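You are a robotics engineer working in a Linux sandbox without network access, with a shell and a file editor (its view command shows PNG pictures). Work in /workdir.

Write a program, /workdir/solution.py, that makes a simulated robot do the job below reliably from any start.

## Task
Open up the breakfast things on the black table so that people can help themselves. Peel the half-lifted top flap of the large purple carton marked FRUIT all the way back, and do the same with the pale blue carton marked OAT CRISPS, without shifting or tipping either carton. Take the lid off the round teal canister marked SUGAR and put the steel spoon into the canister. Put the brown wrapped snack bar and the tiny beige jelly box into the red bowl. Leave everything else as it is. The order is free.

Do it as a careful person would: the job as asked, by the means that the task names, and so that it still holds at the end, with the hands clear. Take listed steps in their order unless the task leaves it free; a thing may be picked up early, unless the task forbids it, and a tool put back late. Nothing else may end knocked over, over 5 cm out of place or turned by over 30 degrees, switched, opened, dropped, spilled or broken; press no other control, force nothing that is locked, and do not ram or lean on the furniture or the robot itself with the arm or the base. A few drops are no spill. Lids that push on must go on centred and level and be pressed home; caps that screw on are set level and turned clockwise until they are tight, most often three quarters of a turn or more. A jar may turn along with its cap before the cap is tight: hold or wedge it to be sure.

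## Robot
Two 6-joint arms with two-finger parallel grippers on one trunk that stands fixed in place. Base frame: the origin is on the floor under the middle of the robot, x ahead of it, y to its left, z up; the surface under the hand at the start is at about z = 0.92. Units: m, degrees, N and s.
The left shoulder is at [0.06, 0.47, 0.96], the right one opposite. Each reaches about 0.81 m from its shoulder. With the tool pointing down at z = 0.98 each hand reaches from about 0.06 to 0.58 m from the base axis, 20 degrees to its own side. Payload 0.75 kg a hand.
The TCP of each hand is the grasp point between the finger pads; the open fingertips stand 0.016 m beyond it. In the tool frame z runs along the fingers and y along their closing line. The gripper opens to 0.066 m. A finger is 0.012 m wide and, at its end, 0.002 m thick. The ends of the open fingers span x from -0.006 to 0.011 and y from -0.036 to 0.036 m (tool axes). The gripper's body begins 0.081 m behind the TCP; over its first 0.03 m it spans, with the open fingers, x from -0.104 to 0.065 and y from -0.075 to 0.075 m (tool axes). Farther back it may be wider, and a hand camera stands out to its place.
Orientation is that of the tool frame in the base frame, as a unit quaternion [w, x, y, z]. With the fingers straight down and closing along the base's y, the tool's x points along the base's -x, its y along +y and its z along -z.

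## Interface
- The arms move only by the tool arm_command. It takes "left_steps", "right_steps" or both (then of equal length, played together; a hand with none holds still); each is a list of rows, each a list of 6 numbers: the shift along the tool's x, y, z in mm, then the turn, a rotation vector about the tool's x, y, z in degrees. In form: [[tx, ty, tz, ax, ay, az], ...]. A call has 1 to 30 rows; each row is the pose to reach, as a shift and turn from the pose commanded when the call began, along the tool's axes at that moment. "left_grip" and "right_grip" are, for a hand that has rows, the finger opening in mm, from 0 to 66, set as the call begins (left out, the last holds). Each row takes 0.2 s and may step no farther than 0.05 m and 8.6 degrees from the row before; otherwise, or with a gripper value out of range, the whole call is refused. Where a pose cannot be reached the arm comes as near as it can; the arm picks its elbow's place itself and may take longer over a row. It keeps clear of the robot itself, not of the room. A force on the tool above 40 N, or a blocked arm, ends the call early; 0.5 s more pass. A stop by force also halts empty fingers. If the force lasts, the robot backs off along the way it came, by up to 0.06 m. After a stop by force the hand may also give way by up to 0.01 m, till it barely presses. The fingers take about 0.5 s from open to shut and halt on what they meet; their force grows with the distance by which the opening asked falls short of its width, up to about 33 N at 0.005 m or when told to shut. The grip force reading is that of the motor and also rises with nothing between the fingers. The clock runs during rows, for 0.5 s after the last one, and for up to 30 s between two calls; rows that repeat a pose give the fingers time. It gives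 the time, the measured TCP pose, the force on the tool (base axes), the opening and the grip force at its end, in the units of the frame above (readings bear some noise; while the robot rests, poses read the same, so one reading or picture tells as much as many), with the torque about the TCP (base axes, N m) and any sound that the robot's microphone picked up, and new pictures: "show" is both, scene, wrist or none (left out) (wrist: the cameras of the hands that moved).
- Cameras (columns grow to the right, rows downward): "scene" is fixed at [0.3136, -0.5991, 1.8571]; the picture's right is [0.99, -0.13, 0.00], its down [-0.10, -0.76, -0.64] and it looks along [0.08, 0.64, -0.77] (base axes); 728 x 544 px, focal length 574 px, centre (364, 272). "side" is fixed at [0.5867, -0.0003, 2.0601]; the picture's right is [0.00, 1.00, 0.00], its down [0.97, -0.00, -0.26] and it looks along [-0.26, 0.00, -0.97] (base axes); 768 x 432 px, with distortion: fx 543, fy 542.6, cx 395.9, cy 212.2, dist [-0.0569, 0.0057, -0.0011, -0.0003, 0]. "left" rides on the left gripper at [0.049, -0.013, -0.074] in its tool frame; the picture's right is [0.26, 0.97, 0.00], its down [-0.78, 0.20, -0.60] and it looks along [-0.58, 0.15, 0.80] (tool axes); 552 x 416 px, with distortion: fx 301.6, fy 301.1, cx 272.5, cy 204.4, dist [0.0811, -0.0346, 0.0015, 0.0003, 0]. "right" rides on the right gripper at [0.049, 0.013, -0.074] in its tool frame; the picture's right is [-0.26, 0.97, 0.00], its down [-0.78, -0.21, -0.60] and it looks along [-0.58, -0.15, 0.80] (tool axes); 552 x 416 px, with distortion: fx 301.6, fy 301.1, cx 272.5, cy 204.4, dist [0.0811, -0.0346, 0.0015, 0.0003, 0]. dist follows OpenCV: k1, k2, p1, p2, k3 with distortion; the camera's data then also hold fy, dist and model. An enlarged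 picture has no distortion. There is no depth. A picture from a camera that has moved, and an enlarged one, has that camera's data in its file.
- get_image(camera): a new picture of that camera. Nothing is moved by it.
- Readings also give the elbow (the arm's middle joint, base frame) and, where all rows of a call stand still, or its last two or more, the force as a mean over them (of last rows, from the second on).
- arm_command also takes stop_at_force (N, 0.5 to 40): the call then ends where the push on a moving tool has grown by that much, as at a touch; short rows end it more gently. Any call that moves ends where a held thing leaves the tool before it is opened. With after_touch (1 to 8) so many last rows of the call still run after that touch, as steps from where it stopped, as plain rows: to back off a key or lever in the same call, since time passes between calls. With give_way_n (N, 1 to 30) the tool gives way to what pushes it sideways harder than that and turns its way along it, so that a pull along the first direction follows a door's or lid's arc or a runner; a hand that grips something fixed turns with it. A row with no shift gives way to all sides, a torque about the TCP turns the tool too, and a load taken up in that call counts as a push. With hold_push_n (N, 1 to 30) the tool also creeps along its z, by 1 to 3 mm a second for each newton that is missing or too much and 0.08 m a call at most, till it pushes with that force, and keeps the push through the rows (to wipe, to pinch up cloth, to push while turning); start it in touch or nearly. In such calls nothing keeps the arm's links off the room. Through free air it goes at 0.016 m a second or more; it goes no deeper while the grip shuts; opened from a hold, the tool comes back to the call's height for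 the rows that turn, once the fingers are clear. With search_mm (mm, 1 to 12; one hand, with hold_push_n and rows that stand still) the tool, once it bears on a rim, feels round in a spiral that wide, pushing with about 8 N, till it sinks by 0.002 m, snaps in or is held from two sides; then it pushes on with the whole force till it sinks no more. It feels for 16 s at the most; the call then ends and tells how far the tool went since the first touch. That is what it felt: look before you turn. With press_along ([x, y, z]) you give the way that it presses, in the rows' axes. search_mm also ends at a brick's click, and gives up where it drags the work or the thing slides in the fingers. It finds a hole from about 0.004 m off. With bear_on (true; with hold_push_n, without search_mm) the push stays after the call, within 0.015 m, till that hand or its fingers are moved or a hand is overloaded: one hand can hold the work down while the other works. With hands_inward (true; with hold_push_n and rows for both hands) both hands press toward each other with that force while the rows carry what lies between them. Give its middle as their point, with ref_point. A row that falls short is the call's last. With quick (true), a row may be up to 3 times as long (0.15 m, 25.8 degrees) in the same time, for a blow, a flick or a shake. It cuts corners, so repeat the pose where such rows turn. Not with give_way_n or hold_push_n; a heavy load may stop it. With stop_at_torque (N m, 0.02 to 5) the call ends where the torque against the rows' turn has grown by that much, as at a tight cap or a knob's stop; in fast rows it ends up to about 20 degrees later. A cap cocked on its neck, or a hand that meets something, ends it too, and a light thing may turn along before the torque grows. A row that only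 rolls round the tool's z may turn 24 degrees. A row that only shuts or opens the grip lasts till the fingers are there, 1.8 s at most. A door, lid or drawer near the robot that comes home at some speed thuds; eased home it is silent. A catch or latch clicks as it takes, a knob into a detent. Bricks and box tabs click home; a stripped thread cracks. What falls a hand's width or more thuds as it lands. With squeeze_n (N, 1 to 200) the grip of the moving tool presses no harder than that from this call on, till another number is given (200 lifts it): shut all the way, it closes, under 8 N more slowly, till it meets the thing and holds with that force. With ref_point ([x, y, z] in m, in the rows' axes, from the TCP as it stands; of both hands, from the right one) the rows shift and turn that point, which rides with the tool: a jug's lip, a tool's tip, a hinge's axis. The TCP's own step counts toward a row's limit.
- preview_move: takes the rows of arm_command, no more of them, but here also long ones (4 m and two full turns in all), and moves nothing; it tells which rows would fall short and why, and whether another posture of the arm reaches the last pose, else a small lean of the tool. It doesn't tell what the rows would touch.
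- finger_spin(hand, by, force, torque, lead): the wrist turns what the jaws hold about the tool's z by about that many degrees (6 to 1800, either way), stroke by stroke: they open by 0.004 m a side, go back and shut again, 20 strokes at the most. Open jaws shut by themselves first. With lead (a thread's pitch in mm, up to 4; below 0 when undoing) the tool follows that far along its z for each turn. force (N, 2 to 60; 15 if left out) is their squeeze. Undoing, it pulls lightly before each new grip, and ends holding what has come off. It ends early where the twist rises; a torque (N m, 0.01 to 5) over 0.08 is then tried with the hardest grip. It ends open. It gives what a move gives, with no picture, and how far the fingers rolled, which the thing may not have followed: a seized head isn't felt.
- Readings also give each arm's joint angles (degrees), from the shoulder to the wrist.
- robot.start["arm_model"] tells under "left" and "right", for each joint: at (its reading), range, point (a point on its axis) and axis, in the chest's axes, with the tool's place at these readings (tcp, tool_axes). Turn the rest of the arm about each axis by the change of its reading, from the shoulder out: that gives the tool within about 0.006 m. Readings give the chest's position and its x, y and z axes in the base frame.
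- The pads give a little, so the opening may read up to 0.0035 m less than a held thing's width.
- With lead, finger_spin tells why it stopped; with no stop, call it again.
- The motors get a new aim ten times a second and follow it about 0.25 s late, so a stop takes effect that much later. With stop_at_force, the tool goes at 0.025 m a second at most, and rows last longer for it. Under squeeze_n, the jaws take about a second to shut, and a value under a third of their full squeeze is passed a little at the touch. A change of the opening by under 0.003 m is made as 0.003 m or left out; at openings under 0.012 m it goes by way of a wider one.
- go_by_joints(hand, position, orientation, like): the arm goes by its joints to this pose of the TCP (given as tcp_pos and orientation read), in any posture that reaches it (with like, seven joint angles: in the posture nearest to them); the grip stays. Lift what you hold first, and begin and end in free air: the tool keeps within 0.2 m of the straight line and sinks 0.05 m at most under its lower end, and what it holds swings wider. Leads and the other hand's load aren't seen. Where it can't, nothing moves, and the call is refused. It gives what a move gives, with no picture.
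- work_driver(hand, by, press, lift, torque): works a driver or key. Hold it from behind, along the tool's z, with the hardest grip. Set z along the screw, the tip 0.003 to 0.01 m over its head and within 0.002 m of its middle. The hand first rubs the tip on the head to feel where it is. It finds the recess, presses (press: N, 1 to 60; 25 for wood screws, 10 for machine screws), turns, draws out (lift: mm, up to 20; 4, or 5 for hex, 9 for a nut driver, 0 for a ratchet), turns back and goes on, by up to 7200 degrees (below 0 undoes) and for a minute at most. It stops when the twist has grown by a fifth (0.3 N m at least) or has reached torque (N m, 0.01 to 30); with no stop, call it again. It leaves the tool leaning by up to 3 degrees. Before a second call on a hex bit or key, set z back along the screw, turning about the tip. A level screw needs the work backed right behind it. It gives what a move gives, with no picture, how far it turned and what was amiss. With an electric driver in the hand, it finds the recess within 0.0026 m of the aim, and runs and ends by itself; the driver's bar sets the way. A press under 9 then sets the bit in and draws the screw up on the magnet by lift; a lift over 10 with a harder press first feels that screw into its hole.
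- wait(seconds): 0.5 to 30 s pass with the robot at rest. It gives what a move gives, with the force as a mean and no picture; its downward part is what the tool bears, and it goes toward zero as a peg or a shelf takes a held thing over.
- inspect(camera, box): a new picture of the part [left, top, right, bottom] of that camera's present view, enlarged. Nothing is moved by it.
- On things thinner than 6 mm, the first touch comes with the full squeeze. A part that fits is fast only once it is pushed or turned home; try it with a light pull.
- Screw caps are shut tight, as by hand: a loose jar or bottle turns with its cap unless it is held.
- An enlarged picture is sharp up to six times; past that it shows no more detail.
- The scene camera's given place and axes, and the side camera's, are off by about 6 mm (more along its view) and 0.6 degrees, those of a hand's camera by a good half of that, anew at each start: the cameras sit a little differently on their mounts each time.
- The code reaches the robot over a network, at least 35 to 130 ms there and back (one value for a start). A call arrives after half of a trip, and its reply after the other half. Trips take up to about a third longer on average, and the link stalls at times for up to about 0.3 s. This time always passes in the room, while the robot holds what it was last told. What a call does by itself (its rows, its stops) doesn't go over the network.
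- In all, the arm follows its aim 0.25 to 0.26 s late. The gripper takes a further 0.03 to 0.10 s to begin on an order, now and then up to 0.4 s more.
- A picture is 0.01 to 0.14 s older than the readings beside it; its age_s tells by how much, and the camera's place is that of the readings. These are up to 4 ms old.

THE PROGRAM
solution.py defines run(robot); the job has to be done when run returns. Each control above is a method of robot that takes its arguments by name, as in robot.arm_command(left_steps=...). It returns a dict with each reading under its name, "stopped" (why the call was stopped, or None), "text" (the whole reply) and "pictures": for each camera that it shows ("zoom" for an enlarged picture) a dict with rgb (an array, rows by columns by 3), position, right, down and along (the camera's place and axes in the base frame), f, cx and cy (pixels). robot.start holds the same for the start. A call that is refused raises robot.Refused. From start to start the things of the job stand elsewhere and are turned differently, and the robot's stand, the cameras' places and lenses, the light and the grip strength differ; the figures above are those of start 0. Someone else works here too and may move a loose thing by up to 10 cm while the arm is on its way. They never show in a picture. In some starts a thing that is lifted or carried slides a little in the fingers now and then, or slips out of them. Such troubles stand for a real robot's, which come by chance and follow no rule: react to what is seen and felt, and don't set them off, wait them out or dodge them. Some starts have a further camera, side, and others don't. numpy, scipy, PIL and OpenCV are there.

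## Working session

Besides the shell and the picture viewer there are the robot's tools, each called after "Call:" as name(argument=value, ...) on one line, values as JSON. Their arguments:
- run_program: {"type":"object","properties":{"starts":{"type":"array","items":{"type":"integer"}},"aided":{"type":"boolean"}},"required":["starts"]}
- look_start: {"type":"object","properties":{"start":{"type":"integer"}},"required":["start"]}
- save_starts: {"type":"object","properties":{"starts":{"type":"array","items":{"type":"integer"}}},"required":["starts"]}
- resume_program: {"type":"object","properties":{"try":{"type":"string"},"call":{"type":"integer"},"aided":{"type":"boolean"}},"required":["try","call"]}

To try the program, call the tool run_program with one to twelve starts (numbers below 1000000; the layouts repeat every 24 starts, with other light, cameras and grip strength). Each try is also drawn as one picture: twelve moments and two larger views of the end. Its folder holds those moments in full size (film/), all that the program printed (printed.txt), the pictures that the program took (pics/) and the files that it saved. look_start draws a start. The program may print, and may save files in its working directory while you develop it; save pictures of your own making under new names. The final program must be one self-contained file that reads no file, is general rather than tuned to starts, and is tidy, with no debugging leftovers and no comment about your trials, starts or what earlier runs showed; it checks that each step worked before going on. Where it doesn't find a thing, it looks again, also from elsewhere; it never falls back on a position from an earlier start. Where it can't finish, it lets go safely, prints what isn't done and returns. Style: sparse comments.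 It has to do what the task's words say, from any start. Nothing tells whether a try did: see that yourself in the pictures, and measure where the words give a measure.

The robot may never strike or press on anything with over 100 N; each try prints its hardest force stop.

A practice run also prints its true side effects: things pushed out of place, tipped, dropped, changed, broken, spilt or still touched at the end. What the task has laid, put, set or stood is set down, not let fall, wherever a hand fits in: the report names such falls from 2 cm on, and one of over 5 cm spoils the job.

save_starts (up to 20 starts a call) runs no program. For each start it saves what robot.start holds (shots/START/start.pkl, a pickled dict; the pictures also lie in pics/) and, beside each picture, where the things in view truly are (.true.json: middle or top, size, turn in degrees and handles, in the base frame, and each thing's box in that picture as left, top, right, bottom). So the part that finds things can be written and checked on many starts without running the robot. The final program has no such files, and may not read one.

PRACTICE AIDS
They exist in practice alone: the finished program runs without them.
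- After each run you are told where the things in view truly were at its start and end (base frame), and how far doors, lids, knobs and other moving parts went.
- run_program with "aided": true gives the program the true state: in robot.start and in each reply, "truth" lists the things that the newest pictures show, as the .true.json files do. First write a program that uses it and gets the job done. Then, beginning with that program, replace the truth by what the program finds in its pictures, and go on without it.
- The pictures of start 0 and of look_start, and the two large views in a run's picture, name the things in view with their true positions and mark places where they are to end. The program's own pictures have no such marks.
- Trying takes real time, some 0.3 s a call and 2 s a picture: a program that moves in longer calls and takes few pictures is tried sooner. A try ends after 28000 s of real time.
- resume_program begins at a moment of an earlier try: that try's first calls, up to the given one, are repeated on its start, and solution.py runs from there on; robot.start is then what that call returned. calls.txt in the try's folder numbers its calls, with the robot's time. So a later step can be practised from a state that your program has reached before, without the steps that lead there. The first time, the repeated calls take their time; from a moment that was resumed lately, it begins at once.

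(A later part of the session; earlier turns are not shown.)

```bash
cd /workdir && cat src/d_find.py src/g_world.py
```

```text
class Search:
    """Fits the silhouette of one thing to the colours in some views, leaving out their hidden pixels."""

    def __init__(self, thing, views, hidden, within=9.0):
        self.thing, self.views, self.hidden, self.within = thing, views, hidden, within
        self.colour = COLOUR[thing.name]
        self.weights = [{colour: view.evidence(colour) * ~mask for _, colour, _ in thing.patches()}
                        for view, mask in zip(views, hidden)]
        self.turns = thing.name in ('bar', 'jelly', 'spoon')

    def at(self, x):
        return replace(self.thing, pos=np.array([x[0], x[1], self.thing.pos[2]]), yaw=x[2] if self.turns else self.thing.yaw)

    def allowed(self, pos, margin=0.0):
        return in_work_area(pos, margin) & (norm(pos[..., :2] - self.thing.pos[:2]) < self.within + margin)

    def score(self, x):
        thing = self.at(x)
        return sum(weight * view.total(weights[colour], points) * view.pixel_size(thing.pos) ** 1.5
                   for points, colour, weight in thing.patches() for view, weights in zip(self.views, self.weights))

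    def refine(self, pos, yaw, levels=4):
        n = 3 if self.turns else 2
        return climb(self.score, [pos[0], pos[1], yaw][:n], [0.008, 0.008, 0.12][:n], levels)

    def marks(self, thing):
        """For each view: how well the thing fills its silhouette without spilling over, and its share and pixels in sight."""
        patches = [(points, weight) for points, colour, weight in thing.patches() if colour == self.colour]
        marks = np.zeros((len(self.views), 3))
        for mark, view, weights, hidden in zip(marks, self.views, self.weights, self.hidden):
            inside, core, wider = np.zeros((3, *view.shape), bool)
            area = 0
            for points, weight in patches:
                inside = inside | view.region(points) if weight > 0 else inside & ~view.region(points)
                core |= view.region(points, 0.005)
                wider |= view.region(points, 0.014)
                area += np.sign(weight) * cv2.contourArea(view.hull(points)) / 256
            seen, rim = inside & ~hidden, wider & ~core & ~hidden
            if seen.sum() > 40 and rim.sum() > 10:
                fill = np.clip(weights[self.colour][seen] * 0.8 + 0.4, 0, 1).mean()
                spill = np.clip(weights[self.colour][rim] * 1.4 - 0.4, 0, 1).mean()
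                mark[:] = fill - spill, min(1, seen.sum() / max(area, 1)), seen.sum()
                if thing.name == 'spoon':
                    ridge = max(view.ridge(thing.world([(-0.088, y, 0.002), (0.01, y, 0.013)]), hidden) for y in (-0.002, 0, 0.002))
                    mark[0] += 0.15 * np.clip(ridge - 0.8, -1.8, 0.7)
        return marks

    def judge(self, x):
        thing = self.at(x)
        quality, share, _ = self.marks(thing).T
        weight = share ** 2 / [view.pixel_size(thing.pos) for view in self.views]
        return replace(thing, quality=quality @ weight / max(weight.sum(), 1e-9), seen=share.max())

    def gain(self, fit):
        """How much better a fit is than the thing's known place, in the views that show both."""
        old, new = self.marks(self.thing), self.marks(fit)
        weight = np.minimum(old, new)[:, 1] ** 2 / [view.pixel_size(fit.pos) for view in self.views]
        return (new - old)[:, 0] @ weight / max(weight.sum(), 1e-9)

    def blob_seeds(self, view, weight):
        mask = cv2.morphologyEx(np.uint8(weight > 0.9), cv2.MORPH_OPEN, np.ones((2, 2)))
        _, _, stats, middles = cv2.connectedComponentsWithStats(cv2.morphologyEx(mask, cv2.MORPH_CLOSE, np.ones((5, 5))))
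        height = (TABLE + self.thing.outline()[:, 2].max()) / 2
        found = []
        for k in 1 + np.argsort(-stats[1:, cv2.CC_STAT_AREA])[:30]:
            pos = view.on_plane(middles[k], height)
            if stats[k, cv2.CC_STAT_AREA] * view.pixel_size(pos) ** 2 > 2.5e-4 and self.allowed(pos, 0.05):
                found.append(pos)
        return [(pos, yaw * DEG) for pos in found[:5] for yaw in ((0, 60, 120) if self.turns else (0,))]

    def spoon_seeds(self, cell=0.002):
        """Matched filter on the table plane: contrast along the spoon and none beside it."""
        plane = table_grid(cell, 0.1) + UP * 0.008
        flat = sum(view.sample(weights[self.colour], view.project(plane)) * (view.depth(plane) > 0.02)
                   for view, weights in zip(self.views, self.weights))
        found = []
        for yaw in np.arange(0, 360, 6) * DEG:
            kernel = np.zeros((121, 121), np.float32)
            for points, _, weight in replace(self.thing, pos=np.zeros(3), yaw=yaw).patches():
                hull = cv2.convexHull(np.int32((points[:, 1::-1] / cell + 60) * 16))
                kernel += weight * cv2.fillConvexPoly(np.zeros(kernel.shape, np.uint8), hull, 1, shift=4)
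            gap = ndimage.distance_transform_edt(kernel == 0)
            beside = (gap > 2) & (gap < 7)
            response = cv2.filter2D(flat, -1, kernel / kernel.sum() - beside / np.float32(beside.sum()))
            response[~self.allowed(plane)] = -9
            k = np.unravel_index(response.argmax(), response.shape)
            found.append((response[k], plane[k], yaw))
        return [seed[1:] for seed in sorted(found, key=lambda seed: -seed[0])[:8]]

    def nearby(self):
        return self.judge(self.refine(self.thing.pos, self.thing.yaw)[0])

    def anywhere(self):
        if self.thing.name == 'spoon':
            seeds = self.spoon_seeds()
        else:
            seeds = [seed for view, weights in zip(self.views, self.weights) for seed in self.blob_seeds(view, weights[self.colour])]
        seeds = sorted(seeds, key=lambda seed: -self.score([*seed[0][:2], seed[1]]))[:24]
        distinct = []
        for x, _ in sorted((self.refine(*seed, 2) for seed in seeds), key=lambda fit: -fit[1]):
            if self.allowed(x) and all(norm(x[:2] - other[:2]) > 0.03 for other in distinct):
                distinct.append(x)
        fits = [self.judge(self.refine(x, x[-1])[0]) for x in distinct[:4]]
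        return max(fits, key=merit, default=replace(self.thing, quality=0, seen=0))


def merit(fit):
    return fit.quality * min(1, fit.seen / 0.7) ** 0.5


# ---------------------------------------------------------------- what is where

LANDMARKS = ('bowl', 'canister', 'fruit')
GOOD_FIT = {'bowl': 0.55, 'canister': 0.5, 'fruit': 0.35, 'oat': 0.4, 'lid': 0.5, 'bar': 0.35, 'jelly': 0.55, 'spoon': 0.55}
VESSELS = {'bar': ('bowl', 0.028, 0.045), 'jelly': ('bowl', 0.016, 0.055), 'lid': ('canister', LID_SEAT, 0.035)}


class World:
    """Estimates the places of the things and the errors of all cameras together, as one Kalman filter."""

    def __init__(self, robot):
        self.robot, self.things, self.aligned, self.pushed = robot, {}, set(), set()
        self.arms = {name: Arm(robot, name, self.things) for name in ('left', 'right')}
        self.fixed = [name for name in robot.start['pictures'] if name in ('scene', 'side')]
        self.cameras = {**self.arms, **{name: FixedCamera(name) for name in self.fixed}}
        self.models = {name: Thing(name, UP * TABLE, size=SIZES.get(name, ())) for name in COLOUR}
        spreads = {**{name: camera.spread for name, camera in self.cameras.items()}, **{name: np.ones(4) for name in COLOUR}}
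        self.cov = np.diag(np.concatenate(list(spreads.values())) ** 2)
        ends = np.cumsum([len(spread) for spread in spreads.values()])
        self.pending = np.zeros(len(self.cov))
        self.index = {name: np.arange(end - len(spread), end) for (name, spread), end in zip(spreads.items(), ends)}

    def put(self, thing, spread=0.03):
        """Enter a thing at a new and still uncertain place."""
        k = self.index[thing.name]
        self.things[thing.name] = thing
        self.cov[k], self.cov[:, k], self.pending[k] = 0, 0, 0
        self.cov[k, k] = np.array([spread, spread, 0.03 if thing.name in CARTONS else 0.3, 0.03]) ** 2

    def snap(self, name):
        camera = self.cameras[name]
        view = View(self.robot.get_image(camera=name)['pictures'][name])
        view.camera, view.reading = camera, camera.reading(view)
        view.origin, view.axes = camera.place(view.reading, camera.error)
        for arm in self.arms.values():
            if arm is camera:
                view.opening, view.load = arm.opening, arm.load
            else:
                centres, radii = arm.balls(arm.joints)
                view.hide_balls(centres, radii + 0.012)
        return view

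    def prepare(self, view):
        camera = view.camera
        view.origin, view.axes = camera.place(view.reading, camera.error)
        if camera.name in self.arms:
            pos, axes = forward(camera.base(), view.reading + camera.error[:6])[:2]
            load = [] if view.load is None else [(view.load, 0.008)]
            for points, grow in [(finger(view.opening, side), 0.0015) for side in (-1, 1)] + load:
                view.hidden |= view.region(points @ axes.T + pos, grow)
        view.classify()

    def hidden(self, view, thing, everything=False):
        """The pixels of a view in which other things stand before this one, or anywhere."""
        foot = np.array([[*view.origin[:2], TABLE + 0.01]])
        before = [other for name, other in self.things.items() if name not in (thing.name, thing.inside)
                  and (everything or other.inside == thing.name or other.gap(foot) < thing.gap(foot))]
        return np.any([view.hidden] + [view.silhouette(other, 0.004) for other in before], axis=0)

    def search(self, thing, views, everything=False, within=9.0):
        return Search(thing, views, [self.hidden(view, thing, everything) for view in views], within)

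    def align(self, views):
        """First bearings for cameras that may still be some degrees off."""
        sightings = []
        for name in LANDMARKS:
            model = self.things.get(name, self.models[name])
            fits = [(view, Search(model, [view], [view.hidden]).anywhere()) for view in views]
            fits = [(view, fit) for view, fit in fits if merit(fit) > GOOD_FIT[name] and fit.seen > 0.45]
            if fits:
                middle = np.median([fit.pos for _, fit in fits], axis=0)
                if name not in self.things:
                    self.put(min((fit for _, fit in fits), key=lambda fit: norm(fit.pos - middle)))
                sightings += [(view, fit) for view, fit in fits if norm(fit.pos - self.things[name].pos) < 0.08]
        self.adjust(views, sightings)
        self.aligned |= {view.camera.name for view, _ in sightings}

    def shown(self, thing, views):
        """How well the thing fits in each of the views that should show it."""
        return [quality for quality, share, pixels in self.search(thing, views).marks(thing) if share > 0.2 or pixels > 1000]

    def locate(self, name, views):
        """Whether the views show the thing, at its last place or at a new one."""
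        known, need = self.things.get(name), GOOD_FIT[name]
        if not known:
            return self.discover(self.models[name], views)
        shown = self.shown(known, views)
        if not shown:
            return name in LANDMARKS and self.discover(known, views, 0.16)
        search = self.search(known, views)
        still, fit = search.judge([*known.pos[:2], known.yaw]), search.nearby()
        if fit.quality > need and fit.seen > 0.45 and search.gain(fit) > 0.13:
            self.put(fit)
            return True
        faint = 0.4 if name == 'spoon' else need + 0.1
        return still.quality > need or self.discover(known, views, 0.16) or max(shown) > faint

    def discover(self, last, views, within=9.0):
        """Look for a thing at a new place: on the table, or else in or on the vessel that can take it."""
        name = last.name
        homes = [(replace(last, pos=np.r_[last.pos[:2], TABLE], inside=''), within)]
        vessel, height, play = VESSELS.get(name, ('', 0, 0))
        if vessel in self.things:
            homes.append((replace(last, pos=self.things[vessel].pos + UP * height, inside=vessel), play))
        sizes = [SIZES[name], tuple(np.take(SIZES[name], [0, 2, 1]))] if name == 'jelly' else [last.size]
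        for model, radius in homes:
            fits = [self.search(replace(model, size=size), views, True, radius).anywhere() if name not in LANDMARKS
                    else Search(model, views, [view.hidden for view in views], radius).anywhere() for size in sizes]
            fit = max(fits, key=lambda fit: merit(fit) + 0.08 * (fit.size == sizes[0]))
            core = (fit.outline() + fit.outline().mean(0)) / 2
            free = fit.inside or all(other.gap(core).min() > -0.006 for other in self.things.values() if other.name != name)
            if merit(fit) > GOOD_FIT[name] + 0.05 and fit.seen > 0.45 and free:
                self.put(fit)
                return True
        return False

    def lose(self, thing):
        """Forget where a thing is, apart from a hint."""
        self.things.pop(thing.name, None)
        self.models[thing.name] = replace(thing, pos=np.r_[thing.pos[:2], TABLE], inside='')

    def find_flap(self, name, views):
        """Set a flap to the angle at which it covers bare card, and its own edge and that of its tab show."""
        carton, k = self.things[name], self.index[name][3]
        masks, half = [self.hidden(view, carton) for view in views], carton.size[1] / 2 - 0.01
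        cards = [np.where(view.masks['beige'] | view.masks['brown'], 0.1 + 0.9 * view.table, -1) * 10 * view.pixel_size(carton.pos) ** 1.5
                 * ~(mask | view.region(carton.world(block(*carton.size)))) for view, mask in zip(views, masks)]

        def score(each):
            edges = [each.world([(x, -half, z), (x, half, z)]) for x, z in each.flap_section()[1:]]
            return sum(view.total(card, each.world(each.shells()[1])) + sum(view.crease(edge, mask) for edge in edges)
                       for view, card, mask in zip(views, cards, masks))
        self.things[name] = max((replace(carton, flap=angle) for angle in np.arange(30, 173) * DEG), key=score)
        self.cov[k], self.cov[:, k], self.cov[k, k] = 0, 0, 0.02 ** 2

    def study(self, views, names):
        """Update the estimate from these views; returns the names of the things that they show."""
        for view in views:
            self.prepare(view)
            k = self.index[view.camera.name]
            self.cov[k, k] += view.camera.drift ** 2
        if any(view.camera.name not in self.aligned for view in views):
            self.align(views)
        found = [name for name in COLOUR if name in names and self.locate(name, views)]
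        for name in found:
            k = self.index[name]
            self.cov[k, k] += np.array([0.001, 0.001, 0.005, 0]) ** 2
            if name in self.pushed:
                self.cov[k, k] += np.array([0.008, 0.002, 0.02, 0]) ** 2
                self.find_flap(name, views)
                self.pushed.remove(name)
        sightings = []
        for name, thing in self.things.items():
            if name in found or name in LANDMARKS + CARTONS:
                sightings += [(view, thing) for view, (quality, share, pixels) in zip(views, self.search(thing, views).marks(thing))
                              if (share > 0.15 or pixels > 1000) and quality > (0.2 if name in found else GOOD_FIT[name])]
        self.cov, self.pending = self.adjust(views, sightings), 0 * self.pending
        return found

    def adjust(self, views, sightings):
        """Move cameras and things until the outlines lie on the edges in the views. Returns the new covariance."""
        prior = np.linalg.inv(self.cov)
        masks = [self.hidden(view, thing) for view, thing in sightings]
        for turn_number, reach in enumerate((10, 10, 7, 5, 3, 2, 2)):
            normal, pull = prior.copy(), -prior @ self.pending
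            for (view, first), hidden in zip(sightings, masks):
                k = np.r_[self.index[view.camera.name], self.index[first.name]]
                slopes, misses = self.edge_terms(view, first if turn_number == 0 else None, first.name, hidden, reach)
                normal[np.ix_(k, k)] += slopes.T @ slopes
                pull[k] += slopes.T @ misses
            step = np.linalg.solve(normal, pull)
            self.pending += step
            for name, camera in self.cameras.items():
                camera.error = camera.error + step[self.index[name]]
            for name, thing in self.things.items():
                self.things[name] = thing.shifted(step[self.index[name]])
        for view in views:
            view.origin, view.axes = view.camera.place(view.reading, view.camera.error)
        return np.linalg.inv(normal)

    def edge_terms(self, view, guess, name, hidden, reach):
        """Weighted distances from one outline to its edges, and their slopes over the camera's and the thing's values."""
        camera, thing = view.camera, self.things[name]
        view.origin, view.axes = camera.place(view.reading, camera.error)
        guess = guess or thing
        mix, normals = view.contour(guess, hidden)
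        if len(mix) < 8:
            return np.zeros((0, len(camera.error) + 4)), np.zeros(0)
        eye, moved = guess.local(view.origin), copy(view)

        def across(change, base=thing):
            moved.origin, moved.axes = camera.place(view.reading, camera.error + change[:-4])
            each = base.shifted(change[-4:])
            return (moved.project(mix @ each.world(np.vstack(each.shells() + each.details(eye)))) * normals).sum(1)

        steps = np.eye(len(camera.error) + 4) * 1e-5
        corners = guess.world(np.vstack(guess.shells() + guess.details(eye)))
        offsets, found = view.edges(view.project(mix @ corners), normals, reach)
        now = across(0 * steps[0])
        slopes = np.transpose([across(step) - now for step in steps]) / 1e-5
        misses = across(0 * steps[0], guess) + offsets - now
        noise = np.hypot(0.6, 0.0007 / view.pixel_size(thing.pos)) * max(1, len(mix) / 25) ** 0.5
        weight = found / noise / np.hypot(1, offsets / (reach / 3.5))
        return slopes * weight[:, None], misses * weight

    def shows_handle(self, view):
        """Whether something thin leans in the canister."""
        canister = self.things['canister']
        hidden = np.float32(view.hidden | ~view.region(canister.world(SHAPES['rim'])))
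        return any(view.ridge(canister.world(np.array([(0.007, skew, 0.055), (0.047, 0, 0.14)]) @ rot(2, angle).T), hidden) > 0.55
                   for angle, skew in product(np.arange(0, 360, 2) * DEG, (0, -0.008, 0.008, -0.016, 0.016)))

    def clutter(self, views, radius, cell=0.002):
        """Points on the table's plane, and how unlike bare table a disc around each looks. Lone lines count little."""
        plane = table_grid(cell, 0.15)
        total, weights = 0, 1
        for view in views:
            pixels = view.project(plane)
            hidden = np.any([view.hidden] + [view.silhouette(thing, 0.004) for thing in self.things.values()], axis=0)
            shown = ndimage.binary_erosion((view.sample(hidden, pixels, 1) < 0.1) & (view.depth(plane) > 0.02), iterations=4)
            colour = np.log(view.sample(view.balanced, pixels) + 0.05)
            light = ndimage.grey_opening(colour.mean(2), 11)
            tint = norm(cv2.blur(colour - colour.mean(2, keepdims=True), (7, 7)))
            rough = ndimage.gaussian_gradient_magnitude(light, 1.5) / cell
            odd = np.clip(np.max([tint / 0.03 - 1.3, rough / 40 - 0.2, light / 0.2 - 3], axis=0), 0, 1)
            weight = shown * 0.02 / view.pixel_size(plane.mean((0, 1)))
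            total, weights = total + weight * odd, weights + weight
        dense = np.clip(ndimage.gaussian_filter(total / weights, 0.012 / cell) / 0.1 - 1.1, 0, 1.5)
        disc = cv2.getStructuringElement(cv2.MORPH_ELLIPSE, (2 * int(radius / cell) + 1,) * 2)
        return plane[::5, ::5], cv2.filter2D((0.4 * total + 0.2) / weights + dense, -1, disc / disc.sum())[::5, ::5]
```

```bash
cd /workdir && cat src/e_kinematics.py src/f_arm.py
```

```text
# ---------------------------------------------------------------- the arms

UPPER_ARM, FOREARM, HAND = 0.3059, 0.300, 0.1998
JOINT_RANGE = np.array([[-170, -85, 22, -160, 14, -168], [170, 77, 150, 160, 121, 168]]) * DEG
WIDE, TIP_X, TIP_Z = 0.066, 0.0032, 0.016


def pointing(azimuth, pitch, roll=0.0):
    """Tool axes that point along an azimuth and below the level by a pitch."""
    return rot(2, azimuth) @ rot(1, np.pi / 2 + pitch) @ rot(2, roll)


def poses_between(start, end, steps):
    spin = turn_vector(end[1] @ start[1].T)
    return [(start[0] + share * (end[0] - start[0]), turn(share * spin) @ start[1]) for share in np.linspace(0, 1, steps + 1)]


def forward(shoulder, q):
    """TCP, tool axes, elbow and wrist at these joint angles."""
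    upper, fore = rot(2, q[0]) @ rot(1, q[1]), rot(2, q[0]) @ rot(1, q[1] + q[2])
    axes = fore @ rot(2, q[3]) @ rot(1, q[4]) @ rot(2, q[5])
    elbow = shoulder + UPPER_ARM * upper[:, 2]
    wrist = elbow + FOREARM * fore[:, 2]
    return wrist + HAND * axes[:, 2], axes, elbow, wrist


def inverse(shoulder, pos, axes):
    v = pos - HAND * axes[:, 2] - shoulder
    bend = np.arccos(np.clip((v @ v - UPPER_ARM ** 2 - FOREARM ** 2) / (2 * UPPER_ARM * FOREARM), -1, 1))
    waist = np.arctan2(v[1], v[0])
    lean = np.arctan2(norm(v[:2]), v[2]) - np.arctan2(FOREARM * np.sin(bend), UPPER_ARM + FOREARM * np.cos(bend))
    m = (rot(2, waist) @ rot(1, lean + bend)).T @ axes
    return np.array([waist, lean, bend, np.arctan2(m[1, 2], m[0, 2]), np.arccos(np.clip(m[2, 2], -1, 1)),
                     np.arctan2(m[2, 1], -m[2, 0])])


def finger(opening, side, depths=np.arange(7) * 0.012):
    """Points along the four long edges of one finger, in the tool frame, by their depth behind its tip."""
    return np.array([[TIP_X + sign * (0.0048 + flare * d), side * (opening / 2 + y + splay * d), TIP_Z - d]
                     for d in depths for sign in (-1, 1) for flare, y, splay in ((0.348, 0, 0.094), (0.21, 0.0027, 0.41))])


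def hand_balls(opening):
    """The gripper as rows of x, y, z and radius in the tool frame."""
    fingers = np.vstack([finger(opening, -1), finger(opening, 1)])
    body = [[0, y, -0.085, 0.026] for y in (-0.055, -0.028, 0, 0.028, 0.055)]
    body += [[0.053, y, -0.084, 0.018] for y in (-0.015, 0.015)]
    body += [[0.035, 0, -0.105, 0.022], [-0.008, 0, -0.118, 0.035], [-0.05, 0, -0.125, 0.02],
             [-0.088, 0, -0.118, 0.034], [0, 0, -0.16, 0.032], [0, 0, -0.2, 0.038]]
    return np.vstack([np.c_[fingers, np.zeros(len(fingers))], body])


class Setback(Exception):
    """A step did not go as planned and has to be begun again."""


class Impasse(Setback):
    """A step cannot be done as things stand."""


class FixedCamera:
    spread = np.r_[[0.6 * DEG] * 3, [0.008] * 3]
    drift = np.zeros(6)

    def __init__(self, name):
        self.name, self.error = name, np.zeros(6)

    def reading(self, view):
        return view.origin, view.axes

    def place(self, reading, error):
        return reading[0] + error[3:], reading[1] @ turn(error[:3]).T


class Arm:
    """An arm with its camera. Its error is six joint offsets, a shift of the hand, and a turn and a shift of the lens."""
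    spread = np.r_[np.array([1, 0.5, 0.5, 3, 2, 2.5]) * DEG, 0.003, 0.004, 0.003, [0.35 * DEG] * 3, [0.0008] * 3]
    drift = np.r_[np.array([0.05, 0.05, 0.07, 0.1, 0.1, 0.1]) * DEG, [0.0004] * 3, np.zeros(6)]

    def __init__(self, robot, name, things):
        start = robot.start
        self.robot, self.name, self.things = robot, name, things
        self.shoulder = np.add(start['chest position'], start['arm_model'][name]['point'][1])
        self.side = np.sign(self.shoulder[1])
        self.error, self.load = np.zeros(15), None
        self.note(start)
        self.home, self.aim, self.bias = self.read, self.read, np.zeros(6)
        pos, axes = forward(self.shoulder, self.read)[:2]
        view = View(start['pictures'][name])
        self.lens, self.lens_axes = (view.origin - pos) @ axes, view.axes @ axes
        view.origin, view.axes = self.lens, self.lens_axes
        for side in (-1, 1):
            view.hidden |= view.region(finger(WIDE, side), 0.003)
        self.window = view

    def note(self, reply):
        w, *xyz = reply[f'{self.name}_orientation']
        self.read = inverse(self.shoulder, np.array(reply[f'{self.name}_tcp_pos']), Rotation.from_quat([*xyz, w]).as_matrix())
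        self.opening = reply[f'{self.name}_opening']

    def base(self, error=None):
        error = self.error if error is None else error
        return error[6:9] + forward(self.shoulder, self.home)[0] - forward(0, self.home + error[:6])[0]

    @property
    def joints(self):
        return self.read + self.error[:6]

    @property
    def pose(self):
        return forward(self.base(), self.joints)[:2]

    def reading(self, view):
        axes = view.axes.T @ self.lens_axes
        return inverse(self.shoulder, view.origin - axes @ self.lens, axes)

    def place(self, reading, error):
        pos, axes = forward(self.base(error), reading + error[:6])[:2]
        axes = axes @ turn(error[9:12])
        return pos + axes @ (self.lens + error[12:]), self.lens_axes @ axes.T

    def find_lens(self, views):
        """Find where the camera sits on the hand from the edges of the open fingers."""
        view, tone = self.window, np.mean([each.tone for each in views], axis=0)
        lines = []
        for side in (-1, 1):
            corners = finger(WIDE, side, (0, 0.032, 0.045))
            lines += [np.linspace(corners[a], corners[b], 14)[1:-1] for a, b in ((8, 0), (0, 2), (3, 7))]
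        points = np.vstack(lines)
        along = np.repeat([np.subtract(*view.project(line[[0, -1]])) for line in lines], 12, axis=0)
        across = along[:, ::-1] * [1, -1] / norm(along)[:, None]
        for step, blur in ((0.0015, 2.5), (0.0002, 0.7)):
            soft = cv2.GaussianBlur(tone, (0, 0), blur)
            shifts = self.error[12:] + step * np.array(list(product(range(-7, 8), repeat=3)))
            pixels = view.project(points - shifts[:, None])
            slope = norm(view.sample(soft, pixels + across * (blur + 0.5)) - view.sample(soft, pixels - across * (blur + 0.5)))
            self.error[12:] = shifts[np.sqrt(slope).mean(1).argmax()]

    def balls(self, q, hand=None, base=None):
        """Centres and radii of balls that fill the arm, its hand and its load."""
        hand = self.hand() if hand is None else hand
        base = self.base() if base is None else base
        pos, axes, elbow, wrist = forward(base, q)
        share = np.arange(1, 9)[:, None] / 8
        links = np.vstack([base + share * (elbow - base), elbow + share * (wrist - elbow)])
        return np.vstack([hand[:, :3] @ axes.T + pos, links]), np.r_[hand[:, 3], np.full(len(links), 0.04)]

    def hand(self):
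        load = [] if self.load is None else [np.c_[self.load, np.zeros(len(self.load))]]
        return np.vstack([hand_balls(self.opening), *load])

    def solve(self, pos, axes):
        """Joint angles for this pose, or None if it is out of reach."""
        q = inverse(self.base(), pos, axes)
        read = q - self.error[:6]
        return q if ((read > JOINT_RANGE[0]) & (read < JOINT_RANGE[1])).all() else None

    def clearance(self, path, hand=None, touch=()):
        """The least gap along a path of joint angles. Fingers and load may touch the things named, or the table."""
        if any(q is None for q in path):
            return -1.0
        hand, base = self.hand() if hand is None else hand, self.base()
        points, radii = (np.concatenate(part) for part in zip(*(self.balls(q, hand, base) for q in path)))
        near = points[:, 2] < TABLE + 0.36
        points, radii = points[near], radii[near]
        x, y, z = points.T
        gaps = {name: thing.gap(points) for name, thing in self.things.items()}
        gaps.update(table=np.where(x > 0.2, z - TABLE, 1), clutter=np.maximum(y - WORK_AREA[0, 1], z - TABLE - 0.17))
        return min((gap - radii)[(radii > 0) | (name not in touch)].min(initial=0.08) for name, gap in gaps.items())

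    def room(self, poses, hand=None, touch=()):
        return self.clearance([self.solve(*pose) for pose in poses], hand, touch)

    def sight(self, pos, axes, points, skip):
        """The share of the points that the camera would see from this pose, past the open fingers and the things."""
        local = (points - pos) @ axes
        seen = (self.window.sample(self.window.hidden, self.window.project(local), 1)[0] < 0.5) & (self.window.depth(local) > 0.05)
        rays = np.linspace(points, pos + axes @ self.lens, 16)[1:].reshape(-1, 3)
        for name, thing in self.things.items():
            if name not in skip:
                seen &= (thing.gap(rays) > 0.004).reshape(15, -1).all(0)
        return seen.mean()

    def vantage(self, points, choices, skip=(), ranges=(0.22, 0.29, 0.36)):
        """The posture with the best view of the points, among choices of tool axes that are given with a cost."""
        middle, options = (points.min(0) + points.max(0)) / 2, []
        for (cost, axes), distance, slant in product(choices, ranges, (0.25, 0.45)):
            pos = middle - axes @ (self.lens + distance * np.array([-slant, 0.1 * self.side, 1]) / np.hypot(1, slant))
            q = self.solve(pos, axes)
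            if q is not None:
                options.append((cost + distance + 0.03 * norm(q - self.joints), (pos, axes)))
        pose, _ = cheapest(options, lambda pose: 2 - 2 * self.sight(*pose, points, skip) if self.room([pose]) > 0.03 else np.inf)
        if pose is None:
            raise Setback(f'no place to look from for the {self.name} arm')
        return self.solve(*pose)

    def bearing(self, point):
        return np.arctan2(*(point - self.shoulder)[1::-1])

    def lag(self, way):
        """How far the command must lead each joint to turn it this way. The shoulder's friction grows with its load."""
        pos, _, elbow, wrist = forward(0, self.read)
        lever = norm((0.36 * elbow + 0.43 * wrist + 0.21 * pos)[:2])
        return self.bias + (0.17 - np.array([0.3, 0.4 + 5 * lever, 1.05, 0.35, 0.4, 0.3]) * (way < 0)) * DEG

    def play(self, path, rest=1, grip=None, **options):
        """One call through these joint angles, after rows that take up the joints' play. Returns why it was stopped."""
        start, way = self.read, path[-1] - self.joints
        lead = np.clip(self.aim - start, self.lag(-1) - 0.4 * DEG, self.lag(1) + 0.4 * DEG)
        lead = np.where(abs(way) > 0.25 * DEG, self.lag(way), lead)
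        aims = [*np.linspace(self.aim, start + lead, int(abs(start + lead - self.aim).max() / (1.5 * DEG) + 1.6))[1:],
                *(q - self.error[:6] + lead for q in path)]
        pos0, axes0 = forward(0, self.aim)[:2]
        rows = [np.r_[(pos - pos0) @ axes0 * 1000, turn_vector(axes0.T @ axes) / DEG].tolist()
                for pos, axes, *_ in (forward(0, aim) for aim in aims)]
        options[f'{self.name}_steps'] = rows + rows[-1:] * rest
        if grip is not None:
            options[f'{self.name}_grip'] = float(np.clip(grip, 0, WIDE) * 1000)
        reply = self.robot.arm_command(**options)
        self.note(reply)
        if reply['stopped'] or 'commanded pose' in reply['text']:
            self.aim = self.read
        else:
            self.aim, moved = aims[-1], self.read - start
            self.bias += 0.35 * np.clip(self.aim - self.read - self.lag(moved), -DEG, DEG) * (abs(moved) > 0.3 * DEG)
        return reply['stopped']

    def move(self, path, **options):
        stopped = self.play(path, **options)
        if stopped:
            raise Setback(f'the {self.name} arm {stopped}')

    def sweep(self, between, stride, **options):
        """Follow between(share), which leads from the present joint angles to the goal, in rows of a safe length."""
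        for _ in range(8):
            way = between()
            poses = [forward(0, way(share)) for share in np.linspace(0, 1, 25)]
            rows = int(24 * max(max(norm(a[0] - b[0]) / stride, norm(turn_vector(a[1].T @ b[1])) / (6.8 * DEG))
                                for a, b in zip(poses, poses[1:]))) + 1
            self.move([way(k / rows) for k in range(1, min(rows, 17) + 1)], **options)
            if rows <= 17:
                return

    def swing(self, goal, **options):
        def between():
            start = self.joints
            return lambda share: start + share * (goal - start)
        self.sweep(between, 0.045 if self.load is None else 0.03, **options)

    def line(self, goal, goal_axes=None, stride=0.025, **options):
        goal_axes = self.pose[1] if goal_axes is None else goal_axes

        def between():
            (pos, axes), base = self.pose, self.base()
            spin = turn_vector(goal_axes @ axes.T)
            return lambda share: inverse(base, pos + share * (goal - pos), turn(share * spin) @ axes)
        self.sweep(between, stride, **options)

    def glide(self, start, end, step, lag=1.0):
        """Go from pose to pose in short calls, which make up for the joints' lag. Returns the way left if held back."""
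        length = norm(end[0] - start[0])
        along = (end[0] - start[0]) / max(length, 1e-9)
        for pose in poses_between(start, end, int(length / step) + 1)[1:]:
            before = self.pose[0]
            self.line(*pose, stride=step * 0.6)
            if (pose[0] - self.pose[0]) @ along > lag and (self.pose[0] - before) @ along < 0.0012:
                return norm(end[0] - self.pose[0])
        return 0.0

    def settle(self, pose, within):
        target = pose[0]
        for _ in range(3):
            if norm(self.pose[0] - pose[0]) > within:
                self.line(target, pose[1])
                target = target + (pose[0] - self.pose[0]) * 0.6

    def sink(self, height):
        """Go on down to this height of the TCP, unless the fingers land on something first."""
        for step in (0.001, 0.003, 0.003):
            pos = self.pose[0]
            if pos[2] < height + 0.001:
                return
            self.line(np.r_[pos[:2], height - step])
            if step > 0.001 and self.pose[0][2] > pos[2] - 0.0005:
                return

    def nod(self, drop):
        """Lower the fingers by the wrist alone, which has the least play."""
        pos, axes = self.pose
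        side = np.cross(UP, axes[:, 2])
        nodded = turn(side / norm(side) ** 2 * drop / HAND) @ axes
        self.move([inverse(self.base(), pos + HAND * (nodded - axes)[:, 2], nodded)])

    def grip(self, opening, force=200):
        """Set the fingers. A thing that shifts between them may end the call, so it is repeated."""
        for _ in range(3):
            if not self.play([self.joints], rest=4, grip=opening, squeeze_n=force):
                return

    def withdraw(self):
        pos, axes = self.pose
        moves = [(UP - axes[:, 2]) * 0.036, UP * 0.01 - axes[:, 2] * 0.055, UP * 0.06, UP * 0.03]
        ways = [poses_between((pos, axes), (pos + move, axes), 3)[1:] for move in moves]
        gaps = [self.room(way) + self.room(way[-1:]) for way in ways]
        if self.room([(pos, axes)]) < 0.03 and max(gaps) > -1:
            self.line(*ways[np.argmax(gaps)][-1], stride=0.012)

    def raised(self, q):
        """Some postures above this one."""
        pos, axes = forward(self.base(), q)[:2]
        lifts = [(0, 0.06), (0, 0.13), (0.06, 0.06), (0.07, 0.16), (0.14, 0.12), (0.14, 0.24)]
        back = (self.shoulder - pos) * [1, 1, 0] / norm((self.shoulder - pos)[:2])
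        found = [self.solve(pos + back * away + UP * rise, axes) for away, rise in lifts]
        return [each for each in found if each is not None]

    def route(self, goal):
        """The postures on the shortest way to the goal that keeps clear of the things."""
        start, hand = self.joints, hand_balls(WIDE) if self.load is None else self.hand()
        high = [(start + goal) / 2 * [1, 0, 0, 0, 1, 1] + [0, lean, bend, 0, 0, 0] for lean, bend in ((-0.3, 1.2), (-0.1, 0.8))]
        routes = [[start, *first, *middle, *last, goal] for first in [[]] + [[q] for q in self.raised(start)]
                  for middle in [[]] + [[q] for q in high] for last in [[]] + [[q] for q in self.raised(goal)]]
        routes.sort(key=lambda route: sum(0.1 + norm(step * [3, 3, 2, 1, 1, 0.5]) for step in np.diff(route, axis=0)))
        needs = [min(0.035, self.clearance([q], hand) - 0.003) for q in (start, goal)]
        legs = {}

        def spare(a, b):
            key = a.tobytes() + b.tobytes()
            if key not in legs:
                need = min(needs[0] if a is start else 0.035, needs[1] if b is goal else 0.035)
                legs[key] = self.clearance(np.linspace(a, b, int(norm(b - a) / 0.06) + 3), hand) - need
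            return legs[key]

        for slack in (0, 0.015):
            for route in routes:
                if all(spare(a, b) > -slack for a, b in zip(route, route[1:])):
                    return route[1:]
        raise Setback(f'no clear way for the {self.name} arm')

    def travel(self, goal):
        """Go to a posture around the things. An empty hand opens on the way."""
        if goal is None:
            raise Setback(f'a pose is out of reach of the {self.name} arm')
        for q in self.route(goal):
            self.swing(q, grip=WIDE if self.load is None else None)
```

```bash
cd /workdir && cat src/h_plan.py
```

```text
# ---------------------------------------------------------------- plans

def stretch_cost(q):
    """A nearly straight arm moves less truly and feels less."""
    return max(0, 55 - q[2] / DEG) ** 2 / 900


def flap_tip(axes):
    """The foremost upper and lower corner of the fingertips while the shut hand lies on its side."""
    corners = [max(finger(0, side, [0]), key=lambda corner: axes[0] @ corner + abs(corner[1])) for side in (-1, 1)]
    return sorted(corners, key=lambda corner: -axes[2] @ corner)


def flap_line(carton):
    """The way of the fingertips, as x and z from the hinge, and the hand's pitch. The flap rides up on them by its tuck tab,
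    as a push nearer to the hinge would tip the carton, and they grow steeper so as not to lift it by the tab."""
    width = carton.size[0]
    return [(-width - 0.085, 0.06, 24), (-width - 0.025, 0.012, 14), (0.013 - width, 0.0125, 14), (0.018 - width, width - 0.023, 15),
            (-0.02, width - 0.012, 19), (-0.005, width - 0.0068, 24), (0.008, width - 0.0072, 28),
            (width - 0.027, width - 0.017, 29), (width - 0.016, 0.022, 31), (width - 0.022, 0.01, 33)]


def flap_poses(arm, carton, style):
    (y, azimuth), poses = style, []
    for x, z, pitch in flap_line(carton):
        axes = pointing(azimuth, pitch * DEG, arm.side * np.pi / 2)
        poses.append((carton.world([x + carton.size[0] / 2, y, z + carton.size[2]]) - axes @ flap_tip(axes)[0], axes))
    return poses


def flap_style(arm, carton):
    """Where along the flap the finger works, and from which side."""
    planner = copy(arm)
    planner.things = {**arm.things, carton.name: replace(carton, flap=FLAP_OPEN)}
    side = np.sign(arm.shoulder[1] - carton.pos[1])
    options = [(3 * y + 0.2 * share, (y * side, arm.bearing(carton.pos) * share))
               for y, share in product((0.02, 0.04, 0.055), (0, 0.35, 0.7, 1))]

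    def extra(style):
        path = [planner.solve(*pose) for pose in flap_poses(arm, carton, style)]
        cost = squeeze_cost(planner.clearance(path, hand_balls(0), (carton.name,)), 0.003, 0.02)
        return cost if cost == np.inf else cost + stretch_cost(path[-2])
    return cheapest(options, extra)[0]


def backed_off(pos, axes):
    """A pose higher up and farther back, in the plane between the jaws."""
    return pos + (UP - axes[2, 1] * axes[:, 1] - axes[:, 2]) * 0.036, axes


@dataclass
class Hold:
    """A way to take a thing: TCP and tool axes in its frame, the axes once the jaws have squared it up, and its width."""
    point: np.ndarray
    axes: np.ndarray
    squared: np.ndarray
    width: float

    def poses(self, thing):
        """The pose above the thing and the pose at it."""
        pose = thing.world(self.point), rot(2, thing.yaw) @ self.axes
        return backed_off(*pose), pose

    def placed(self, pos, axes):
        return pos + axes @ self.point, axes @ self.squared

    def left(self, thing, pos, axes):
        """The thing as the tool leaves it at this pose."""
        frame = axes @ self.squared.T
        return replace(thing, pos=pos - frame @ self.point, yaw=np.arctan2(frame[1, 0], frame[0, 0]))

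    def load(self, thing):
        points = np.vstack(thing.shells())
        return (points[::len(points) // 40 + 1] - self.point) @ self.squared

    @property
    def opening(self):
        return min(WIDE, self.width + 0.028)


def span(size, point, axes):
    """How far the jaws must open to pass round a box on their way to this pose."""
    x, y, z = ((np.array(list(product(*np.linspace([-0.5, -0.5, 0], [0.5, 0.5, 1], 9).T))) * size - point) @ axes).T
    passed = (z < TIP_Z + 0.003) & (abs(x - TIP_X) < 0.012 + 0.348 * (TIP_Z - z))
    return 2 * (abs(y) - 0.094 * (TIP_Z - z))[passed].max()


def holds(thing, goal):
    """Ways to take a thing, each with a cost."""
    tilts, skews, liked = np.arange(-44, 45, 11), [(0, 0)], 0
    if thing.name == 'lid':
        spots, floor = [(0, 0, 0.036)], 0.0265
        ways = [(angle, 0.021, 0) for angle in range(0, 180, 20)]
    elif thing.name == 'spoon':
        spots, floor, ways = [(-0.05, 0, 0.0055), (-0.02, 0, 0.0085), (0.005, 0, 0.012)], 0, [(0, 0.01, 0)]
        skews = [(0, 0), (-12, 0), (12, 0), (-22, 0), (22, 0), (0, -6), (0, 6)]
        if goal == 'canister':
            spots, tilts, liked = spots[:1], np.arange(-42, 1, 7), -21
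    else:
        length, width, height = thing.size
        spots, floor, tilts = [(0, 0, max(height - 0.014, height / 2))], 0.002, np.arange(-66, 67, 11)
        ways = [(0, width, 0.6 * (width > 0.04))] + [(90, length, 0.6)] * (length < 0.06)
        skews = list(product((0, -9, 9, -18, 18, -27, 27), (0, -8, 8, -18, 18)))
    options = []
    for spot, (angle, width, cost), flip, tilt, (twist, lean) in product(spots, ways, (0, np.pi), tilts, skews):
        squared = rot(2, angle * DEG) @ rot(1, np.pi + tilt * DEG) @ rot(2, flip)
        axes = rot(2, twist * DEG) @ squared @ rot(0, lean * DEG)
        point = spot - axes[:, 2] * (TIP_Z - min(0.011, spot[2]))
        corners = np.vstack([finger(width, side, [0]) for side in (-1, 1)]) @ axes.T + point
        point[2] += max(0, floor - corners[:, 2].min())
        need = max(width, span(thing.size, point, axes)) if thing.name == 'jelly' else width
        if need < WIDE - 0.005:
            cost += ((tilt - liked) / 55) ** 2 + abs(twist) / 40 + abs(lean) / 20 + 200 * max(0, need - 0.054)
            options.append((cost, Hold(point, axes, squared, need)))
    return options


def bowl_floor(bowl, points):
    """Height of the bowl's inside under each point."""
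    radius, height = PROFILES['bowl'][:-1].T
    return bowl.pos[2] + np.interp(norm((points - bowl.pos)[:, :2]) + 0.0035, radius, np.maximum(height + 0.003, 0.007))


def rests_in_bowl(thing, bowl, other):
    """Places for a thing in the bowl: in the middle, or beside what is there. Each is a cost and a way down."""
    if other:
        apart = (other.size[1] + thing.size[1]) / 2 + 0.003
        spots = [(other.yaw + flip, other.world([0, side * apart, 0])) for flip in (0, np.pi) for side in (-1, 1)]
    else:
        spots = [(yaw, bowl.pos) for yaw in np.arange(0, 360, 15) * DEG]
    options = []
    for yaw, pos in spots:
        points = replace(thing, pos=pos * [1, 1, 0], yaw=yaw).outline()
        pos = np.r_[pos[:2], (bowl_floor(bowl, points) - points[:, 2]).max() - 0.004 * bool(other and thing.name == 'jelly')]
        options.append((15 * norm((pos - bowl.pos)[:2]), [(pos + UP * 0.06, rot(2, yaw)), (pos, rot(2, yaw))]))
    return options


def rests_on_table(arm, thing, points, clutter):
    """The freest places on the table. A thing that is to be taken up again needs room for the hand as well."""
    balls = [(0, height, PROFILES['lid'][0, 0]) for height in (0.005, 0.045)]
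    if thing.size:
        balls = [(share * thing.size[0], 0.01, 0.03) for share in (-0.35, 0, 0.35)] + [(-0.07 * (thing.name == 'spoon'), 0.085, 0.07)]
    crowding = []
    for _, height, radius in balls:
        cost = 25 * clutter * (height < 0.05)
        for name, other in arm.things.items():
            if name != thing.name:
                gap = other.gap(points.reshape(-1, 3) + UP * height).reshape(clutter.shape) - radius
                cost = cost + 2 * np.clip(1 - gap / (0.05 if name in ('spoon', 'bowl') else 0.03), 0, 2) ** 2 + 99 * (gap < 0.008)
        crowding.append(cost)
    options, cell = [], norm(points[0, 1] - points[0, 0])
    for yaw in np.arange(0, 360, 20) * DEG:
        frame = rot(2, yaw)
        cost = np.max([ndimage.shift(each, -ball[0] * frame[:2, 0] / cell, order=0, cval=99) for ball, each in zip(balls, crowding)], 0)
        cost += norm((points - thing.pos)[..., :2]) + 40 * np.maximum(0, norm(points - arm.shoulder) - 0.5)
        for _ in range(5):
            spot = points.reshape(-1, 3)[cost.argmin()]
            if cost.min() < 12:
                options.append((cost.min(), [(spot + UP * 0.06, frame), (spot, frame)]))
            cost[norm(points - spot) < 0.025] = 99
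    return options


def rests_in_canister(canister):
    """Ways for the spoon to go in upright and to end leaning, with its tip on the floor."""
    options, tip = [], np.array([SIZES['spoon'][0] / 2, 0, 0.012])
    for spin, side, lean in product(np.arange(0, 360, 15), (0, -45, 45, -90, 90, 180), (26, 18)):
        upright, away = rot(2, spin * DEG) @ rot(1, np.pi / 2), rot(2, (spin + 180 + side) * DEG)
        tips = canister.pos + UP * 0.165, canister.pos + UP * 0.009 - away[:, 0] * 0.021
        frames = [turn(away[:, 1] * angle * DEG) @ upright for angle in (4, lean)]
        options.append((abs(side) / 400 + (26 - lean) / 50, [(point - axes @ tip, axes) for point, axes in zip(tips, frames)]))
    return options


def best_rest(arm, thing, hold, rests, touch):
    """The tool's poses above and at the best of the rests, and its cost."""
    load, hand = hold.load(thing), hand_balls(hold.width + 0.01)
    load = np.c_[load, np.zeros(len(load))]
    options = []
    for cost, way in rests:
        poses = [hold.placed(*pose) for pose in way]
        path = [arm.solve(*pose) for pose in poses]
        if all(q is not None for q in path):
            options.append((cost + 0.08 * abs(path[1][3]) + 0.03 * abs(path[1][5]) + 0.2 * norm(path[1] - path[0]) + stretch_cost(path[1]), poses))

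    def extra(poses):
        path = [arm.solve(*pose) for pose in poses_between(*poses, 3)]
        return squeeze_cost(min(arm.clearance(path, hand, touch[1:]), arm.clearance(path, load, touch) + 0.005), 0.002, 0.015)
    return cheapest(options, extra)


def best_hold(arm, thing, rests, touch):
    """The best hold for taking a thing to one of the rests."""
    planner = copy(arm)
    planner.things = {name: other for name, other in arm.things.items() if name != thing.name}
    options = []
    for cost, hold in holds(thing, touch[0]):
        path = [arm.solve(*pose) for pose in hold.poses(thing)]
        if all(q is not None for q in path):
            options.append((cost + 0.08 * abs(path[1][3]) + 0.04 * abs(path[1][5]) + 0.2 * norm(path[1] - path[0]) + stretch_cost(path[1]), hold))
    least, own = min((cost for cost, _ in rests), default=0), ('table', thing.name, thing.inside)

    def extra(hold):
        poses = hold.poses(thing)
        squared = hold.left(thing, *poses[1]).outline()
        gaps = [other.gap(squared).min() + 0.005 for name, other in planner.things.items() if name not in own]
        cost = squeeze_cost(min(arm.room(poses_between(*poses, 2), hand_balls(hold.opening), own), *gaps), 0.003, 0.02)
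        return cost if cost == np.inf else cost + best_rest(planner, thing, hold, rests, touch)[1] - least
    return cheapest(options, extra)[0]
```

View /workdir/runs/024_start72/film.png

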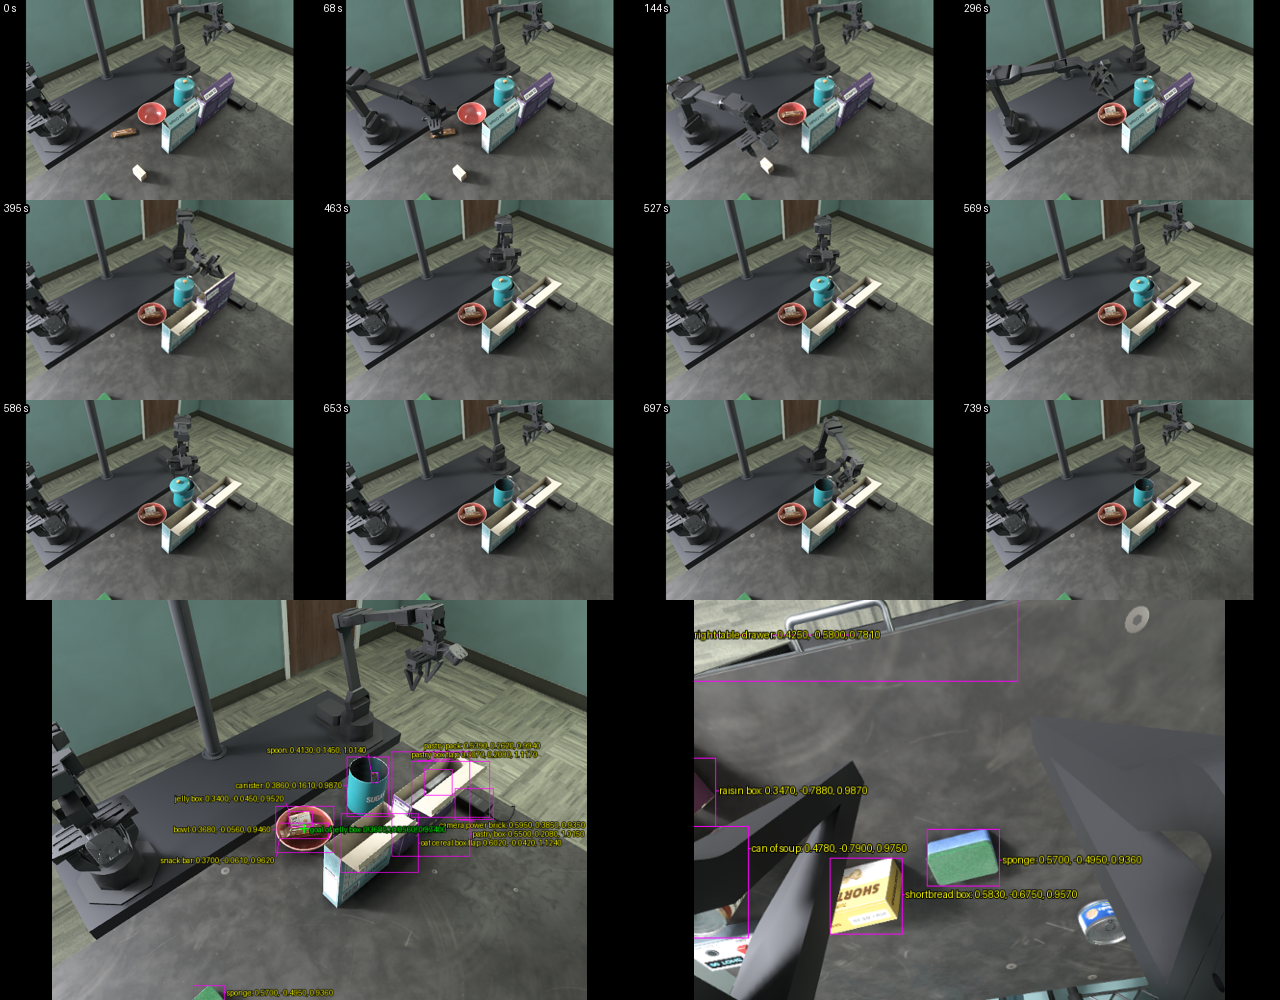

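```bash
cd /workdir && cat dev/e11.py; for s in 72 75 80 82; do echo == $s; cat runs/024_start$s/printed.txt; ls runs/024_start$s | head -20; done
```

```text
import random
def run(robot):
    """dev: each thing is let fall once on its way; no side camera"""
    R=dev(robot);R.start={**R.start,'pictures':{k:v for k,v in R.start['pictures'].items() if k!='side'}};pickle.dump(R.start,open('start.pkl','wb'))
    J=Job(R);left={n:random.choice((2,3,3,4)) for n in GOALS};play=Arm.play
    def dropping(arm,*a,**k):
        if J.held and arm.load is not None:
            n=J.held[0].name;left[n]-=1
            if left[n]==-1:
                for g in(66,0): arm.note(R.arm_command(**{arm.name+'_steps':[[0]*6]*4,arm.name+'_grip':g,'squeeze_n':200}))
                raise Setback('TEST DROP '+n+' from '+str(np.round(arm.pose[0],2)))
        return play(arm,*a,**k)
    Arm.play=dropping
    J.run()
== 72
Setback: TEST DROP bar from [ 0.34 -0.23  1.01]
Setback: TEST DROP jelly from [ 0.5  -0.32  1.09]
Setback: the right arm stopped in row 6 (right hand): the held thing left the tool; the commanded pose is now the measured one
Setback: the jelly was not found
Setback: TEST DROP lid from [0.38 0.16 1.15]
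Setback: something is in the way to the lid
Setback: something is in the way to the lid
Setback: something is in the way to the lid
Setback: something is in the way to the lid
Setback: something is in the way to the lid
Setback: something is in the way to the lid
Setback: something is in the way to the lid
Setback: the lid is not in view
Setback: the lid was not found
Setback: TEST DROP spoon from [0.39 0.16 1.23]
All done.
calls.pkl
calls.txt
dev.txt
film
film.png
pics
printed.txt
solution.py
start.pkl
study_014.pkl
study_015.pkl
study_018.pkl
study_024.pkl
study_043.pkl
study_046.pkl
study_052.pkl
study_068.pkl
study_074.pkl
study_087.pkl
study_088.pkl
== 75
Setback: the right arm stopped in row 5 (right hand): the held thing left the tool; the commanded pose is now the measured one
Setback: TEST DROP bar from [ 0.31 -0.21  0.94]
Setback: TEST DROP jelly from [ 0.41 -0.08  1.04]
Setback: TEST DROP lid from [0.41 0.16 1.16]
Setback: something is in the way to the lid
Setback: something is in the way to the lid
Setback: something is in the way to the lid
Setback: something is in the way to the lid
Setback: something is in the way to the lid
Setback: the spoon is not in view
Setback: TEST DROP spoon from [0.32 0.23 1.01]
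Setback: the left arm stopped in row 5 (left hand): the held thing left the tool; the commanded pose is now the measured one
All done.
calls.pkl
calls.txt
dev.txt
film
film.png
pics
printed.txt
solution.py
start.pkl
study_014.pkl
study_015.pkl
study_018.pkl
study_024.pkl
study_041.pkl
study_044.pkl
study_050.pkl
study_068.pkl
study_074.pkl
study_087.pkl
study_088.pkl
== 80
Setback: TEST DROP bar from [ 0.39 -0.31  1.01]
Setback: the jelly has moved
Setback: the jelly has moved
Setback: TEST DROP jelly from [ 0.32 -0.41  1.04]
Setback: TEST DROP lid from [0.39 0.07 1.22]
Setback: the lid was not found
Setback: the spoon is not in view
Setback: the spoon is not in view
Setback: the spoon was not found
Setback: the spoon was not found
Setback: the spoon was not found
Not done: spoon into the canister.
calls.pkl
calls.txt
dev.txt
film
film.png
pics
printed.txt
solution.py
start.pkl
study_014.pkl
study_015.pkl
study_019.pkl
study_025.pkl
study_044.pkl
study_047.pkl
study_054.pkl
study_070.pkl
study_076.pkl
study_089.pkl
study_090.pkl
== 82
Setback: TEST DROP bar from [ 0.38 -0.33  1.07]
Setback: the right arm stopped in row 5 (right hand): the held thing left the tool; the commanded pose is now the measured one
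Setback: TEST DROP jelly from [ 0.45 -0.36  1.16]
Setback: TEST DROP lid from [0.36 0.06 1.16]
Setback: the lid was not found
Setback: TEST DROP spoon from [0.33 0.09 1.29]
All done.
calls.pkl
calls.txt
dev.txt
film
film.png
pics
printed.txt
solution.py
start.pkl
study_014.pkl
study_015.pkl
study_018.pkl
study_025.pkl
study_045.pkl
study_048.pkl
study_055.pkl
study_072.pkl
study_075.pkl
study_082.pkl
study_098.pkl
```

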